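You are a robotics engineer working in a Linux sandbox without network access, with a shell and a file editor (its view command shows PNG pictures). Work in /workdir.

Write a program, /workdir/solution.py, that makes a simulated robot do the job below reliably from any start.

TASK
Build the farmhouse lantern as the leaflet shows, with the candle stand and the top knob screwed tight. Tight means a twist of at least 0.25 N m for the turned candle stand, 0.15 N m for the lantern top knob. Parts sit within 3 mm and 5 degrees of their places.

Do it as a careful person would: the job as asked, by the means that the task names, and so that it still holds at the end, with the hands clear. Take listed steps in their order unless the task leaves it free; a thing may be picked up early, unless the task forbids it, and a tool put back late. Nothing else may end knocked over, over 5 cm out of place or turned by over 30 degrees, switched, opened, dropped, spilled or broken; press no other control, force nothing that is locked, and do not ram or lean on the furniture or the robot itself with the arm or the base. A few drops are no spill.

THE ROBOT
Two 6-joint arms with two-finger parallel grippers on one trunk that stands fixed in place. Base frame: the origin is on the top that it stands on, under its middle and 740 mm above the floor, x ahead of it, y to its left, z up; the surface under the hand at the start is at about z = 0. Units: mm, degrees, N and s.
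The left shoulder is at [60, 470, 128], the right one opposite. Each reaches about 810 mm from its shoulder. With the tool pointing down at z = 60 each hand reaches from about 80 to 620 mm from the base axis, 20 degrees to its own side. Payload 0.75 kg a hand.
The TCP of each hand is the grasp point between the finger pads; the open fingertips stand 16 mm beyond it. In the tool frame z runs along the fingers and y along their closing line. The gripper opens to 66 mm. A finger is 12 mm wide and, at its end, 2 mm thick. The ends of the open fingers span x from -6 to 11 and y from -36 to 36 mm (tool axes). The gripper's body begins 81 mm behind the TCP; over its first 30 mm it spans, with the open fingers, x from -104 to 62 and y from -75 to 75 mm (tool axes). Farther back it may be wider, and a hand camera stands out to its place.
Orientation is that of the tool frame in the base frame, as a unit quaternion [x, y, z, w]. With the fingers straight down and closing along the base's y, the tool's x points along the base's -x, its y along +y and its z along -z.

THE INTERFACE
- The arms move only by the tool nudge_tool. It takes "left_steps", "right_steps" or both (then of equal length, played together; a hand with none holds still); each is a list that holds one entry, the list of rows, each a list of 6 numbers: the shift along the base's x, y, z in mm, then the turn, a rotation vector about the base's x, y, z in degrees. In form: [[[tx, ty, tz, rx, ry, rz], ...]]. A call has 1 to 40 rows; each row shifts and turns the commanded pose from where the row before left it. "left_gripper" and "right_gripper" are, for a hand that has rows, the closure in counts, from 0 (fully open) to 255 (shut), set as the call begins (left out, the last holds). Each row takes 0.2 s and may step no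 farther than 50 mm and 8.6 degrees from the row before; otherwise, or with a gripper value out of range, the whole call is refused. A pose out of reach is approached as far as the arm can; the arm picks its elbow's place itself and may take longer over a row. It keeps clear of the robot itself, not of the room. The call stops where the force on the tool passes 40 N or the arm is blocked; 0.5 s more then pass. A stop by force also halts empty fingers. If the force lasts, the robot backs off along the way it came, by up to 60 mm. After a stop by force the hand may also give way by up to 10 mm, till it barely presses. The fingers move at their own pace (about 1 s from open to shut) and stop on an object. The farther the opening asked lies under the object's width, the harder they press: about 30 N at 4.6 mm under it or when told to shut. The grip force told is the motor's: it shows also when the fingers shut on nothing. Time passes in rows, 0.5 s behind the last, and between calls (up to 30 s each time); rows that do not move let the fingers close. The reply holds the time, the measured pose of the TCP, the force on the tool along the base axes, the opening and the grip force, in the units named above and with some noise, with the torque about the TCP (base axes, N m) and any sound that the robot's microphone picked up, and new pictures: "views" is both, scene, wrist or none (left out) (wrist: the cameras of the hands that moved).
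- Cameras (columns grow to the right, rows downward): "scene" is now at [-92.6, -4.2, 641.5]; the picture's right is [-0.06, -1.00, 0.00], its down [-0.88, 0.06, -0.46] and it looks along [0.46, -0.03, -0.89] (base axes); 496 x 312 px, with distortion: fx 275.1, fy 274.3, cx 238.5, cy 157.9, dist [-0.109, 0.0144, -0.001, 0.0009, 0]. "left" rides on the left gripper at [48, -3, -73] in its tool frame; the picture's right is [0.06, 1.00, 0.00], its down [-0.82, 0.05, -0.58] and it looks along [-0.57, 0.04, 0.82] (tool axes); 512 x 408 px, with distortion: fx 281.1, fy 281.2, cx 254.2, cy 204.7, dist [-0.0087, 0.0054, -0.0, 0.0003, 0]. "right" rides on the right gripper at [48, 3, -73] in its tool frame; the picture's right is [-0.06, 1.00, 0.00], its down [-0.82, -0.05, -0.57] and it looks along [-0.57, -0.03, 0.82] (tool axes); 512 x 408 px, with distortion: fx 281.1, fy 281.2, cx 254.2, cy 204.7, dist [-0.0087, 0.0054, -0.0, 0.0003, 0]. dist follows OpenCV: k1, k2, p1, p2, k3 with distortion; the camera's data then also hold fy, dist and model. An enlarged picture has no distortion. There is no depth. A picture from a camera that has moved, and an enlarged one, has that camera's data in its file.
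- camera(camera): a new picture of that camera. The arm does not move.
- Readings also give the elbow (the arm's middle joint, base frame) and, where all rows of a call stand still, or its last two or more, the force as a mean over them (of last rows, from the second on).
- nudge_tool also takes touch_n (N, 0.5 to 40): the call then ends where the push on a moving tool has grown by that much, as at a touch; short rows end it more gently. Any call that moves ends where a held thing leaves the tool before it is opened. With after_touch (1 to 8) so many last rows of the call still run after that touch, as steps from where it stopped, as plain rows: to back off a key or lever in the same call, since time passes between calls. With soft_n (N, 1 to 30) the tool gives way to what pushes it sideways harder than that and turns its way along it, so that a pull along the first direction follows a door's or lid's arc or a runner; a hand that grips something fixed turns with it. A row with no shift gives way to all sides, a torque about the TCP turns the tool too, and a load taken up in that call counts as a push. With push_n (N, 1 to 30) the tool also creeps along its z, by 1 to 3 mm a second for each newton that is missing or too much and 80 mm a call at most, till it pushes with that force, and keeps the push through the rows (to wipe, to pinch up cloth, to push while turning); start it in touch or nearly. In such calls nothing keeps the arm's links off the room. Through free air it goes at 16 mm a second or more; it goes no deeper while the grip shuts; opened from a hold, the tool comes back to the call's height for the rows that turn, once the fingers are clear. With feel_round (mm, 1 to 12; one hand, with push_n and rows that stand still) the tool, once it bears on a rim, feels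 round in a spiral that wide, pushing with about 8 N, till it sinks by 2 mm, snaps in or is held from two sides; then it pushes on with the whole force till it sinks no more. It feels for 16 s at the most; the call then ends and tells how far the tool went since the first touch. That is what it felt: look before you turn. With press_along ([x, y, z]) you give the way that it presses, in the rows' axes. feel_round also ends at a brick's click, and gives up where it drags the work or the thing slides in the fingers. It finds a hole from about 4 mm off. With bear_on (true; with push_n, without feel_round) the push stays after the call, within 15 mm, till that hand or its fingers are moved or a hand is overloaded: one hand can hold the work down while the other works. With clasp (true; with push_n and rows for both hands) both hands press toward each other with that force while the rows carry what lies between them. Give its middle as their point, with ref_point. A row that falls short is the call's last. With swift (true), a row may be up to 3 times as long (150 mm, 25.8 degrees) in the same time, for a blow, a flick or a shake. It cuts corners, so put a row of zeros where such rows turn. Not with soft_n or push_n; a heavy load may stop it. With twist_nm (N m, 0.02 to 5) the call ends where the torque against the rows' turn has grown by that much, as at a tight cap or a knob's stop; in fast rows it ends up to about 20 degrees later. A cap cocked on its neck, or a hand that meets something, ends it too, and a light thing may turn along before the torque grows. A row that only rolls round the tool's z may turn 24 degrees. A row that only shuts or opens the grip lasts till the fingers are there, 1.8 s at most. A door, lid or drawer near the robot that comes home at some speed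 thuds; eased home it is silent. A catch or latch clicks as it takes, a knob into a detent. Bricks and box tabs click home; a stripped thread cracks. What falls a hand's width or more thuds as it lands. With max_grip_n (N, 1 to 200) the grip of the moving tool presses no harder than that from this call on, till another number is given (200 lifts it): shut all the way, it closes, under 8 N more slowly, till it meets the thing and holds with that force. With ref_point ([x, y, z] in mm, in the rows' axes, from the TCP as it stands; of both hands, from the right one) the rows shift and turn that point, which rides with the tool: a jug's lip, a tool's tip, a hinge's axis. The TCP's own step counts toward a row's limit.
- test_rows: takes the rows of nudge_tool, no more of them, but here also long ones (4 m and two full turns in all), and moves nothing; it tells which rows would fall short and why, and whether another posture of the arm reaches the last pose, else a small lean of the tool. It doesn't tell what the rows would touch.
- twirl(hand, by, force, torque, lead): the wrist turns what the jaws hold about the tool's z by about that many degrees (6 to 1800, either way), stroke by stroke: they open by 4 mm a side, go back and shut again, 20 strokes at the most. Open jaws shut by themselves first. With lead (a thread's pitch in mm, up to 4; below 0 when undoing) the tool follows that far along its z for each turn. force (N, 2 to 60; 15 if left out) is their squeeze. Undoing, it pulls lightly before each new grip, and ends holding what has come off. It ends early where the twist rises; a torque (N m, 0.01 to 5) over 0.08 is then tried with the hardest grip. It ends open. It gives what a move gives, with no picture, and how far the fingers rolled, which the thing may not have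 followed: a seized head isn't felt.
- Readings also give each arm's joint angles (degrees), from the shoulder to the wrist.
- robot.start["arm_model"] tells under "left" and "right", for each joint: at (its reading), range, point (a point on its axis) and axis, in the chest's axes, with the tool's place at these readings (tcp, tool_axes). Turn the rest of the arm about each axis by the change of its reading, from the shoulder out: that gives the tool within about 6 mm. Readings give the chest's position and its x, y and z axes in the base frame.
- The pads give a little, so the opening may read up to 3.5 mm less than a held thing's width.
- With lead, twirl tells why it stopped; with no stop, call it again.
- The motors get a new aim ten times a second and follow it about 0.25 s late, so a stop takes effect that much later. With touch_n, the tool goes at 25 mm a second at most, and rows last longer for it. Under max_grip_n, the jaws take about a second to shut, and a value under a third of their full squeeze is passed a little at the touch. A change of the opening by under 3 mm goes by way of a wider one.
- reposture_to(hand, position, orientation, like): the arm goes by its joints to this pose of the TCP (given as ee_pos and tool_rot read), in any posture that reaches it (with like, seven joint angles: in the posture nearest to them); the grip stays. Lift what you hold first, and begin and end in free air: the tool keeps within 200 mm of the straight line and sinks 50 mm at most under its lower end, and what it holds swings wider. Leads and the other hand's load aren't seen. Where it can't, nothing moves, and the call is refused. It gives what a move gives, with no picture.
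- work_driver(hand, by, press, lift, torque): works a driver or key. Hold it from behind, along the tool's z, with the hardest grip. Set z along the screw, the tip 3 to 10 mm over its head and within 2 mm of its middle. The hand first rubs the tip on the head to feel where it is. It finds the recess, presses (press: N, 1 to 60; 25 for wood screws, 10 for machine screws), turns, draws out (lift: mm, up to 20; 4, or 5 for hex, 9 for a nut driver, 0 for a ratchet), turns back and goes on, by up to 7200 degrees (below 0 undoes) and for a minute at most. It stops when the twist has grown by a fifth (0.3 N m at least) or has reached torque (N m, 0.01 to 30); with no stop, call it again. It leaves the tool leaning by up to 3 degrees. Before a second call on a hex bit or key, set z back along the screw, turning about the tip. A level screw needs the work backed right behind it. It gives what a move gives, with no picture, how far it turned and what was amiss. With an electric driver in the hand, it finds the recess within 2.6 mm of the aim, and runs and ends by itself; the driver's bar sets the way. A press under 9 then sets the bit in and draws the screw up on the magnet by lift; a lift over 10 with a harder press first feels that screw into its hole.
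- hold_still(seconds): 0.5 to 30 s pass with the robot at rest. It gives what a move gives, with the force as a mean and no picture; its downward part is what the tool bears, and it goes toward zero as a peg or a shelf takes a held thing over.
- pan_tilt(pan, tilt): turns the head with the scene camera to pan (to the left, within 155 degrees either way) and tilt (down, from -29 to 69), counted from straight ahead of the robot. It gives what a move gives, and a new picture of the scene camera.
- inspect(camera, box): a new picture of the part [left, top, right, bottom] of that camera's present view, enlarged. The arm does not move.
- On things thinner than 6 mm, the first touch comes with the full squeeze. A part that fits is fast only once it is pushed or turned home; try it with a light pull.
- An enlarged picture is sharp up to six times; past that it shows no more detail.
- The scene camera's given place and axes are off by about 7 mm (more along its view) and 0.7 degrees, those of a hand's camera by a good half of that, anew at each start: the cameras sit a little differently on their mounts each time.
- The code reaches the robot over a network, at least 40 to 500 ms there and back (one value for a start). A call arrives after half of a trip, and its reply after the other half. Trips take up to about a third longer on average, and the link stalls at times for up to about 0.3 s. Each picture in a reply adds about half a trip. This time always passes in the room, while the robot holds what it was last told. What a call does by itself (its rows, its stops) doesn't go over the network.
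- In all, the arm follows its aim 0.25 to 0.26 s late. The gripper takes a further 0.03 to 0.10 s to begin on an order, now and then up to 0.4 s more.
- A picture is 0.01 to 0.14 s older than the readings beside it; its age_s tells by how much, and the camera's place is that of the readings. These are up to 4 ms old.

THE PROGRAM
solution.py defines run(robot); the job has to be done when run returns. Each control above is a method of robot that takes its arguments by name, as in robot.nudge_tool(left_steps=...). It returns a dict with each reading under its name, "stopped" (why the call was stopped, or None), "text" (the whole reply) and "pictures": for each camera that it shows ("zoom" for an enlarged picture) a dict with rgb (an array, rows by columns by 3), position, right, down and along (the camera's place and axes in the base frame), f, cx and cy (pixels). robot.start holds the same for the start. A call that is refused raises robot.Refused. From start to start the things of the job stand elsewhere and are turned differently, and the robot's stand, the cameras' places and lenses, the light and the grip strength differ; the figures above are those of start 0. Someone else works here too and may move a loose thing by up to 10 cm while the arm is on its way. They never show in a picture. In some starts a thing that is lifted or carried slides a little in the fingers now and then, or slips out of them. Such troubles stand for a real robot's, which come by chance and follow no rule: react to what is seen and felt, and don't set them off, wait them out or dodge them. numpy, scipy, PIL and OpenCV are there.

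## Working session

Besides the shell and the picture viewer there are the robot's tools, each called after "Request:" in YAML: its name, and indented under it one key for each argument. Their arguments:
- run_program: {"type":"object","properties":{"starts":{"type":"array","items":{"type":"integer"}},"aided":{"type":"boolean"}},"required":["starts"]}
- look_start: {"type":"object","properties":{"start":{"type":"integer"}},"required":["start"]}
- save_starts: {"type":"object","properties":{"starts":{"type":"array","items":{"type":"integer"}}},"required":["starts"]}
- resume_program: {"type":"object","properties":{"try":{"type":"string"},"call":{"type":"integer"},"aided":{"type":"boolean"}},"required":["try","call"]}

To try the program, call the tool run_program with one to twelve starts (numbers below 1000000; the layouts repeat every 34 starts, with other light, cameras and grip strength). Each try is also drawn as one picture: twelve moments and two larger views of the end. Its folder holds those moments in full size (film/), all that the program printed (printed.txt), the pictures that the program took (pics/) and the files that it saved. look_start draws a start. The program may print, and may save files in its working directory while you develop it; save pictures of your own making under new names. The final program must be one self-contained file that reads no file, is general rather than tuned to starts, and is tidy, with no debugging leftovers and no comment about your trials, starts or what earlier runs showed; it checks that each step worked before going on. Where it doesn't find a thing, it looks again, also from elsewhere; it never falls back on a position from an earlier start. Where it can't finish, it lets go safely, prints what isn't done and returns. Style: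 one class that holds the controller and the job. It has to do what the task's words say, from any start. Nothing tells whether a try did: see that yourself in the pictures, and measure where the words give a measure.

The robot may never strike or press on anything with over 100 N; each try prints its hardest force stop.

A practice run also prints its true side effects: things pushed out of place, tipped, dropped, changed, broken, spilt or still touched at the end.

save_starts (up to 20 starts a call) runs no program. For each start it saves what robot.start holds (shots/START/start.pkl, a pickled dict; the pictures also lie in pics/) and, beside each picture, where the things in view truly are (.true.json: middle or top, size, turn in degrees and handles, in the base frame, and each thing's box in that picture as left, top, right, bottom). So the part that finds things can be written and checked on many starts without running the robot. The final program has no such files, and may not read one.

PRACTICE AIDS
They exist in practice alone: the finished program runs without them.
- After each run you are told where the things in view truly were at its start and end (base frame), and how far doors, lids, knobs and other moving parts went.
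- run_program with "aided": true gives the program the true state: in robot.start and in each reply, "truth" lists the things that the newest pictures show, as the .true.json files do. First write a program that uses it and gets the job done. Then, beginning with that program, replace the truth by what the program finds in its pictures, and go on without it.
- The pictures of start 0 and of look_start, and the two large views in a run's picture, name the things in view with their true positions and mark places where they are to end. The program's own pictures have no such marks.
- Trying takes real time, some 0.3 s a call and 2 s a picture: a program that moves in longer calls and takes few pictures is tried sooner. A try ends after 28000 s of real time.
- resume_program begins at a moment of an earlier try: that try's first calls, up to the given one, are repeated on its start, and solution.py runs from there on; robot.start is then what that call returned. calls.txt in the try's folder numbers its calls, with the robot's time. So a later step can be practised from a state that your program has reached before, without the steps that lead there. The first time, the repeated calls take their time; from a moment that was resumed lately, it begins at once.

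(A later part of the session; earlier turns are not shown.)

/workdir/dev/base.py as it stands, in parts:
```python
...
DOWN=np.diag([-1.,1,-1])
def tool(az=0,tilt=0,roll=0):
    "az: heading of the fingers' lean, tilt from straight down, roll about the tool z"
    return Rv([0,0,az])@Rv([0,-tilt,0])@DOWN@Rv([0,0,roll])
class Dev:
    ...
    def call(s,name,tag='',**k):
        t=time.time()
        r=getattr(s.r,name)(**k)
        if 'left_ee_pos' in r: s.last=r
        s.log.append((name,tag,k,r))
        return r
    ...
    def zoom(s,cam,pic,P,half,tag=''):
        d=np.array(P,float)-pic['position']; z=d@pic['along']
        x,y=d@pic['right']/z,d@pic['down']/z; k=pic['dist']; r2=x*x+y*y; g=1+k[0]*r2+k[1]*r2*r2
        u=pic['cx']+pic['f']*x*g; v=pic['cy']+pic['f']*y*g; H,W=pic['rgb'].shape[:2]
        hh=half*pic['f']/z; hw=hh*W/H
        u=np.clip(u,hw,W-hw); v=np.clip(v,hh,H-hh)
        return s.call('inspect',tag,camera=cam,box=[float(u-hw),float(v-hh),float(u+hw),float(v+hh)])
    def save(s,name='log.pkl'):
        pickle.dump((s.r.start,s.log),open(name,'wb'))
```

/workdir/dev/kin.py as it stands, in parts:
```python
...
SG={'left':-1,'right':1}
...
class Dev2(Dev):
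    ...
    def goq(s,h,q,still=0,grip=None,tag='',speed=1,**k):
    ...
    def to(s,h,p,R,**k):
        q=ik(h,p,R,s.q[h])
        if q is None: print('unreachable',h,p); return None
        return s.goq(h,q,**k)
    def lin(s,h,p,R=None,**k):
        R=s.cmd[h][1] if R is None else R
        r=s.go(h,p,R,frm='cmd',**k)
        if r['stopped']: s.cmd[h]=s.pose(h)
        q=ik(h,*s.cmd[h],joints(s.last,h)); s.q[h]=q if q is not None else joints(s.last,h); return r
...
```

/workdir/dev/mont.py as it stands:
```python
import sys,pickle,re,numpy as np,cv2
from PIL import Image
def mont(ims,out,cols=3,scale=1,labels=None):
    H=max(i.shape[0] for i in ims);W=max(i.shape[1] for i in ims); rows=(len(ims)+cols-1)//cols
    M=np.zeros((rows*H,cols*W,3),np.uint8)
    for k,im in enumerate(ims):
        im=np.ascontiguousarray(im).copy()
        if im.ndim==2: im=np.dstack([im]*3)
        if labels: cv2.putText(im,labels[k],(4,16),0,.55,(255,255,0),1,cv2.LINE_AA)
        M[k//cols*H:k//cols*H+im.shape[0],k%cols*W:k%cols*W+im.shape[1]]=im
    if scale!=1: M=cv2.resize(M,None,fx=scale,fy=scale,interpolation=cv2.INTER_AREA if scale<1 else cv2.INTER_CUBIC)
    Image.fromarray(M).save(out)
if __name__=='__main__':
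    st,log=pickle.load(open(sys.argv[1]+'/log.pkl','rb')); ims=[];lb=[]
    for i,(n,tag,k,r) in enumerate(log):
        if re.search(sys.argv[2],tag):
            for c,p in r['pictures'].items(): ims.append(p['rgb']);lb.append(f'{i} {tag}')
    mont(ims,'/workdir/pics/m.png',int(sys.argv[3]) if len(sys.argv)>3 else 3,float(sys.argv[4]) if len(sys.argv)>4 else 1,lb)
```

View /workdir/pics/m.png

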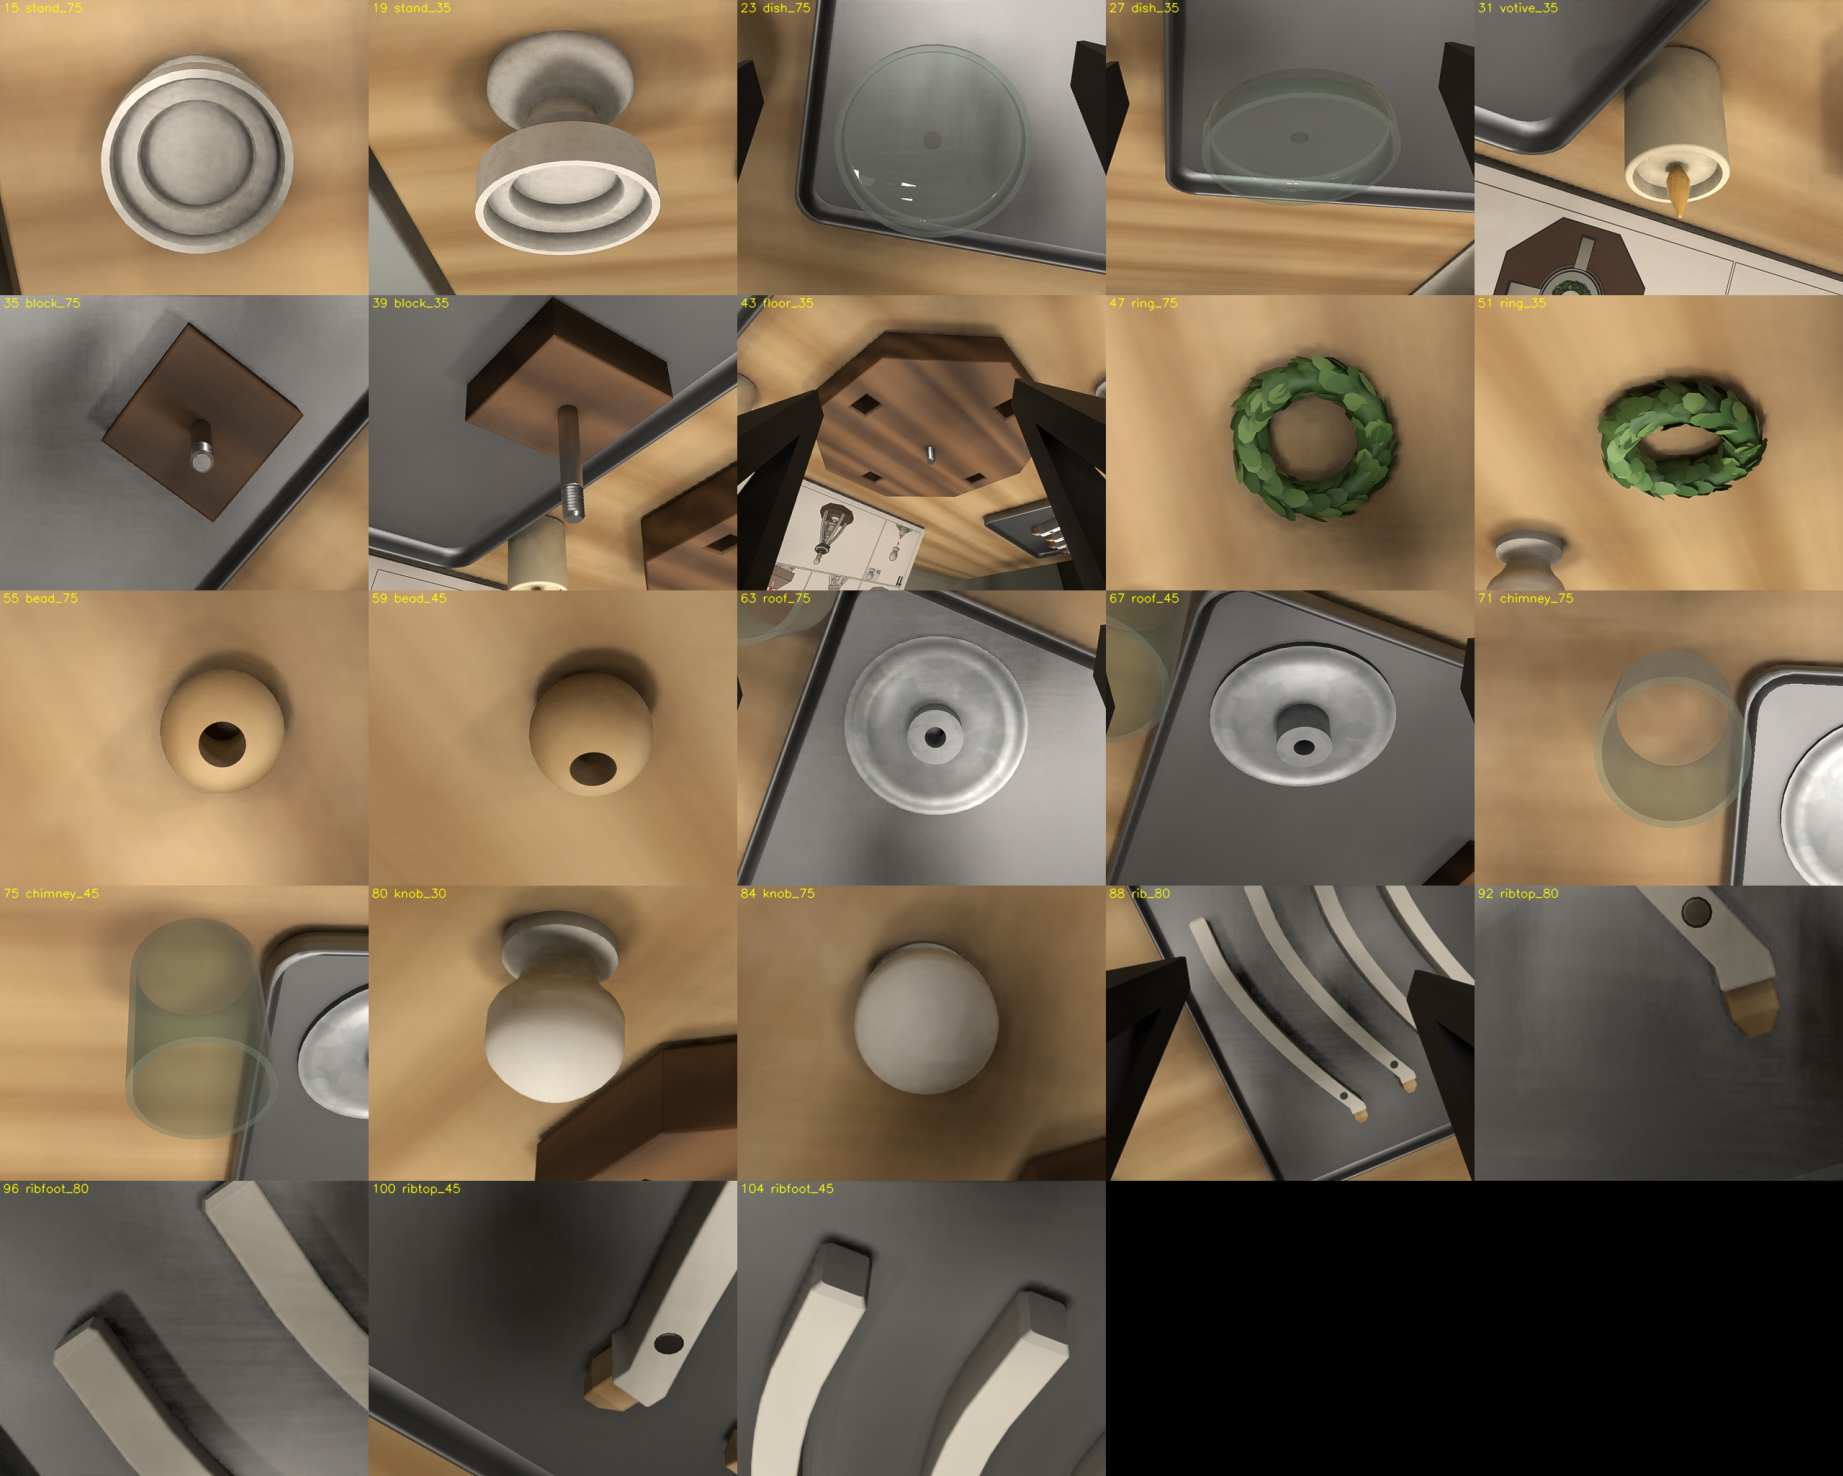

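```bash
cd /workdir
cat > solution.py <<'E'
import sys,os,time
sys.path.insert(0,'/workdir/dev')
from kin import *
def run(robot):
    d=Dev2(robot); T={}
    for o in robot.start['truth']: T[o['name'].split()[-1]]=o
    r=d.call('pan_tilt',pan=0,tilt=50); pic=r['pictures']['scene']
    C=pic['position']
    def aim(z,x):
        z=np.array(z,float)/np.linalg.norm(z); x=np.array(x,float); x-=z*(x@z); x/=np.linalg.norm(x); return np.c_[x,np.cross(z,x),z]
    def show(h,n,z,az,half,off,P=None):
        s=SG[h]; P=np.array(T[n]['centre'] if P is None else P,float); P[2]=z; R=tool(az,0)
        d.to(h,P+[0,0,140],R,grip=0); d.lin(h,P+[0,0,30]); r=d.lin(h,P+[0,0,-2],still=1,views='wrist',tag='open_'+n)
        r=d.lin(h,P+[0,0,-2],still=6,grip=255,views='wrist',tag='shut_'+n)
        d.lin(h,P+[0,0,140],tag='lift'); q0=d.q[h]
        d.to(h,[200,-200*s,350],aim([0,s,-.3],[0,0,-1]))
        Q=np.array([150,-40.*s,420]); v=(C-Q)/np.linalg.norm(C-Q); zz=np.cross(v,[1,0,0.]); zz*=np.sign(zz[1])*s/np.linalg.norm(zz)
        for tag,R in(('side',aim(zz,-v)),('side2',aim(zz,np.cross(zz,v)*-s)),('under',aim(zz*.5+v*.87,[0,0,-1]))):
            if d.to(h,Q-R[:,2]*off,R,still=1): d.zoom('scene',pic,Q,half,tag=tag+'_'+n)
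        d.to(h,[200,-200*s,350],aim([0,s,-.3],[0,0,-1]))
        d.goq(h,q0); d.lin(h,P+[0,0,3]); d.lin(h,P+[0,0,3],still=5,grip=0); d.lin(h,P+[0,0,160])
    show('right','stand',50,0,50,22)
    show('right','block',24,0,55,0)
    show('right','votive',40,30,45,15)
    show('right','roof',22,20,55,8)
    d.to('right',[300,-450,300],DOWN)
    show('left','knob',32,-60,38,12)
    d.to('left',[300,450,300],DOWN)
    d.save()
    print('\n'*30)
E
```

```text
(no output)
```

Request:
run_program:
  starts: [0]
  aided: true

```text
start 0: the program ran to its end; ended at 204 s after 88 calls; force stops 0; side effects: none; picture: runs/005_start0/film.png
truly, at the start (base frame, mm): lantern floor middle [384.0, 6.0, 22.0], turned -89.0 degrees; small glass dish middle [473.0, -357.0, 12.0], turned 169.0 degrees; flameless votive middle [471.0, -130.0, 29.0], turned 153.0 degrees; glass chimney middle [237.0, -446.0, 31.0], turned -175.0 degrees; lantern rib middle [317.0, 451.0, 13.0], turned -93.0 degrees; lantern rib middle [323.0, 403.0, 13.0], turned -93.0 degrees; lantern rib middle [312.0, 357.0, 13.0], turned -93.0 degrees; lantern rib middle [318.0, 310.0, 13.0], turned -93.0 degrees; lantern crown block middle [350.0, -205.0, 38.0], turned -90.0 degrees; tin lantern roof middle [273.0, -359.0, 13.0], turned 0.0 degrees; boxwood ring middle [160.0, 7.0, 7.0], turned -77.0 degrees; large spacer bead middle [126.0, -317.0, 10.0], turned -116.0 degrees; turned candle stand middle [441.0, -489.0, 27.0], turned -111.0 degrees; lantern top knob middle [242.0, 66.0, 20.0], turned 127.0 degrees; lantern rib tray middle [314.0, 380.0, 7.0], turned -93.0 degrees; lantern parts tray middle [370.0, -285.0, 7.0], turned -90.0 degrees
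truly, at the end (base frame, mm): lantern floor middle [384.0, 6.0, 22.0], turned -89.0 degrees; small glass dish middle [473.0, -357.0, 12.0], turned 169.0 degrees; flameless votive middle [471.0, -130.0, 29.0], turned 146.0 degrees; glass chimney middle [237.0, -446.0, 31.0], turned -175.0 degrees; lantern rib middle [317.0, 451.0, 13.0], turned -93.0 degrees; lantern rib middle [323.0, 403.0, 13.0], turned -93.0 degrees; lantern rib middle [312.0, 357.0, 13.0], turned -93.0 degrees; lantern rib middle [318.0, 310.0, 13.0], turned -93.0 degrees; lantern crown block middle [350.0, -208.0, 38.0], turned -90.0 degrees; tin lantern roof middle [272.0, -359.0, 13.0], turned -3.0 degrees; boxwood ring middle [160.0, 7.0, 7.0], turned -77.0 degrees; large spacer bead middle [126.0, -317.0, 10.0], turned -116.0 degrees; turned candle stand middle [437.0, -491.0, 27.0], turned -109.0 degrees; lantern top knob middle [240.0, 63.0, 20.0], turned 129.0 degrees; lantern rib tray middle [314.0, 380.0, 7.0], turned -93.0 degrees; lantern parts tray middle [370.0, -285.0, 7.0], turned -90.0 degrees
F [0.8, 0.6, 2.4] T [0.02, 0.09, 0.0] w 21.5 30.5  
68  right t 156.0 p [ 271.2 -358.4   30.3] err [-1.8  0.6  5.3] [ 0.3 -0.3 -0.2] F [0.0, -0.3, 1.4] T [0.02, -0.01, -0.03] w 65.9 0.1  
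69  right t 158.2 p [ 270.4 -360.4  179.3] err [-2.6 -1.4 -2.7] [-0.4  1.  -0.2] F [0.4, 0.1, -4.5] T [0.06, -0.04, 0.0] w 65.9 0.2  
70  right t 160.1 p [ 297.5 -448.   299.1] err [-2.5  2.  -0.9] [ 0.1  0.1 -0.3] F [-2.7, -0.1, -3.1] T [0.07, -0.09, 0.03] w 65.9 0.0  
71  left t 163.9 p [240.8  68.9 170.9] err [-1.2  2.9 -1.1] [ 0.1 -0.1 -0.3] F [-2.5, 5.3, -1.5] T [-0.04, -0.04, -0.01] w 65.8 0.1  
72  left t 165.8 p [241.4  66.6  65.9] err [-0.6  0.6  3.9] [-0.4 -0.2 -0.3] F [0.0, -1.4, 2.0] T [0.12, 0.09, 0.01] w 65.8 0.0  
73 open_knob left t 167.2 p [241.5  67.2  32.6] err [-0.5  1.2  2.6] [-0.4 -0.3 -0.1] F [-0.1, -1.3, 3.0] T [0.14, 0.09, -0.01] w 65.8 0.1  
74 shut_knob left t 170.1 p [241.7  67.5  31.8] err [-0.3  1.5  1.8] [-0.4 -0.3 -0.1] F [-1.0, 2.2, 5.0] T [-0.02, -0.12, -0.03] w 30.4 29.9  
75 lift left t 172.3 p [242.3  67.6 159.3] err [  0.3   1.6 -12.7] [ 1.4  0.5 -0.1] F [0.9, -1.0, -3.1] T [-0.12, -0.09, 0.02] w 30.4 30.3  
76  left t 175.7 p [200.4 198.9 351.3] err [ 0.4 -1.1  1.3] [-0.1  0.4 -0.3] F [3.6, -1.9, 1.7] T [0.13, -0.01, -0.11] w 30.4 29.8  
77  left t 178.2 p [152.2  51.3 419.3] err [ 2.2 -0.5 -2.7] [ 0.5  0.4 -0.9] F [-0.7, 3.7, -0.5] T [0.11, -0.04, -0.11] w 30.4 30.2  
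79  left t 182.0 p [152.5  48.9 418.7] err [ 2.5 -2.9 -3.3] [0.5 0.2 0.8] F [2.2, -1.1, 0.7] T [0.11, 0.04, -0.11] w 30.4 30.0  
81  left t 186.6 p [158.2  46.1 412. ] err [ 1.1 -1.  -1.5] [ 0.7  1.2 -0. ] F [-1.9, 2.2, 0.0] T [0.15, -0.02, 0.08] w 30.4 29.8  
83  left t 189.9 p [202.2 197.6 351.7] err [ 2.2 -2.4  1.7] [-0.5  0.6 -0.7] F [2.7, -1.2, 1.5] T [-0.02, 0.09, -0.14] w 30.4 30.8  
84  left t 193.1 p [241.   68.9 171. ] err [-1.   2.9 -1. ] [ 0.   0.  -0.2] F [-1.9, 5.2, -1.5] T [-0.14, 0.03, -0.02] w 30.4 30.5  
85  left t 195.1 p [242.6  65.6  37.9] err [ 0.6 -0.4  2.9] [-0.4 -0.3 -0.1] F [0.8, -0.6, 1.5] T [0.1, 0.12, 0.04] w 30.4 30.2  
86  left t 197.5 p [242.3  65.7  36.9] err [ 0.3 -0.3  1.9] [-0.4 -0.2 -0.1] F [-0.5, 0.0, 2.0] T [0.07, 0.01, 0.02] w 66.1 0.1  
87  left t 199.7 p [242.7  66.5 179.2] err [  0.7   0.5 -12.8] [ 1.4  0.5 -0. ] F [1.4, -0.9, -3.5] T [-0.1, -0.11, 0.05] w 66.1 0.1  
88  left t 203.7 p [303.3 448.3 301.7] err [ 3.3 -1.7  1.7] [ 0.1 -0.5 -0.1] F [4.4, -0.5, 1.8] T [-0.07, -0.18, 0.0] w 66.1 0.0
```

```bash
cd /workdir; R=$(ls -d runs/* | tail -1); grep -E "shut_|unreach|lift" $R/printed.txt | cut -c1-200; python3 dev/mont.py $R '^(side|under)' 3 1
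```

```text
5 shut_stand right t 9.5 p [ 438.1 -489.2   49.6] err [-2.9 -0.2  1.6] [ 0.3 -0.2 -0.1] F [2.1, 0.1, 6.4] T [0.09, 0.12, -0.02] w 56.1 29.8  
6 lift right t 11.6 p [ 438.  -487.7  178.8] err [ -3.    1.3 -11.2] [0.3 1.6 0.1] F [0.4, -0.5, -3.5] T [0.07, -0.11, 0.0] w 56.1 30.2  
22 shut_block right t 48.4 p [ 347.7 -204.8   23.2] err [-2.3  0.2  1.2] [-0.  -0.5 -0.2] F [-0.6, -0.7, 4.5] T [0.18, 0.09, -0.01] w 57.4 30.2  
23 lift right t 50.7 p [ 346.8 -207.   152.2] err [ -3.2  -2.  -11.8] [-1.5  0.9 -0.5] F [0.1, 0.5, -3.3] T [0.08, -0.07, 0.0] w 57.4 29.8  
39 shut_votive right t 87.9 p [ 469.5 -131.1   36.9] err [-1.5 -1.1 -1.1] [ 0.2  0.1 -0.2] F [1.9, 2.4, 5.4] T [-0.11, 0.05, -0.03] w 32.2 29.9  
40 lift right t 90.0 p [ 470.3 -129.9  176.4] err [-0.7  0.1 -3.6] [-0.1  0.3 -0.1] F [-9.5, -7.1, -4.4] T [0.03, -0.03, -0.02] w 32.2 30.6  
56 shut_roof right t 127.9 p [ 272.5 -360.2   23.6] err [-0.5 -1.2  3.6] [ 0.2 -0.2 -0.1] F [-0.9, 0.6, 4.7] T [0.11, -0.04, -0.03] w 21.5 30.0  
57 lift right t 130.0 p [ 269.4 -360.3  158. ] err [-3.6 -1.3 -4. ] [-0.4  1.  -0.1] F [1.0, 0.1, -3.3] T [0.09, -0.06, 0.0] w 21.5 30.1  
74 shut_knob left t 170.1 p [241.7  67.5  31.8] err [-0.3  1.5  1.8] [-0.4 -0.3 -0.1] F [-1.0, 2.2, 5.0] T [-0.02, -0.12, -0.03] w 30.4 29.9  
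75 lift left t 172.3 p [242.3  67.6 159.3] err [  0.3   1.6 -12.7] [ 1.4  0.5 -0.1] F [0.9, -1.0, -3.1] T [-0.12, -0.09, 0.02] w 30.4 30.3  
```

View /workdir/pics/m.png

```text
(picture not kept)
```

```bash
cd /workdir; ls . dev runs; python3 -c "import cv2,scipy,numpy;print(cv2.__version__,scipy.__version__,numpy.__version__)"; python3 -c "import matplotlib" ; python3 -c "import numba"; python3 dev/mont.py runs/005_start0 '^(open|shut)_(stand|block|votive|roof)' 4 0.7
```

```text
.:
dev
pics
runs
shots
solution.py
start0

dev:
__pycache__
base.py
kin.py
mont.py

runs:
002_start0
003_start0
004_start0
005_start0
4.12.0 1.16.1 2.3.5Traceback (most recent call last):
  File "<string>", line 1, in <module>
    import matplotlib
ModuleNotFoundError: No module named 'matplotlib'
Traceback (most recent call last):
  File "<string>", line 1, in <module>
    import numba
ModuleNotFoundError: No module named 'numba'
```

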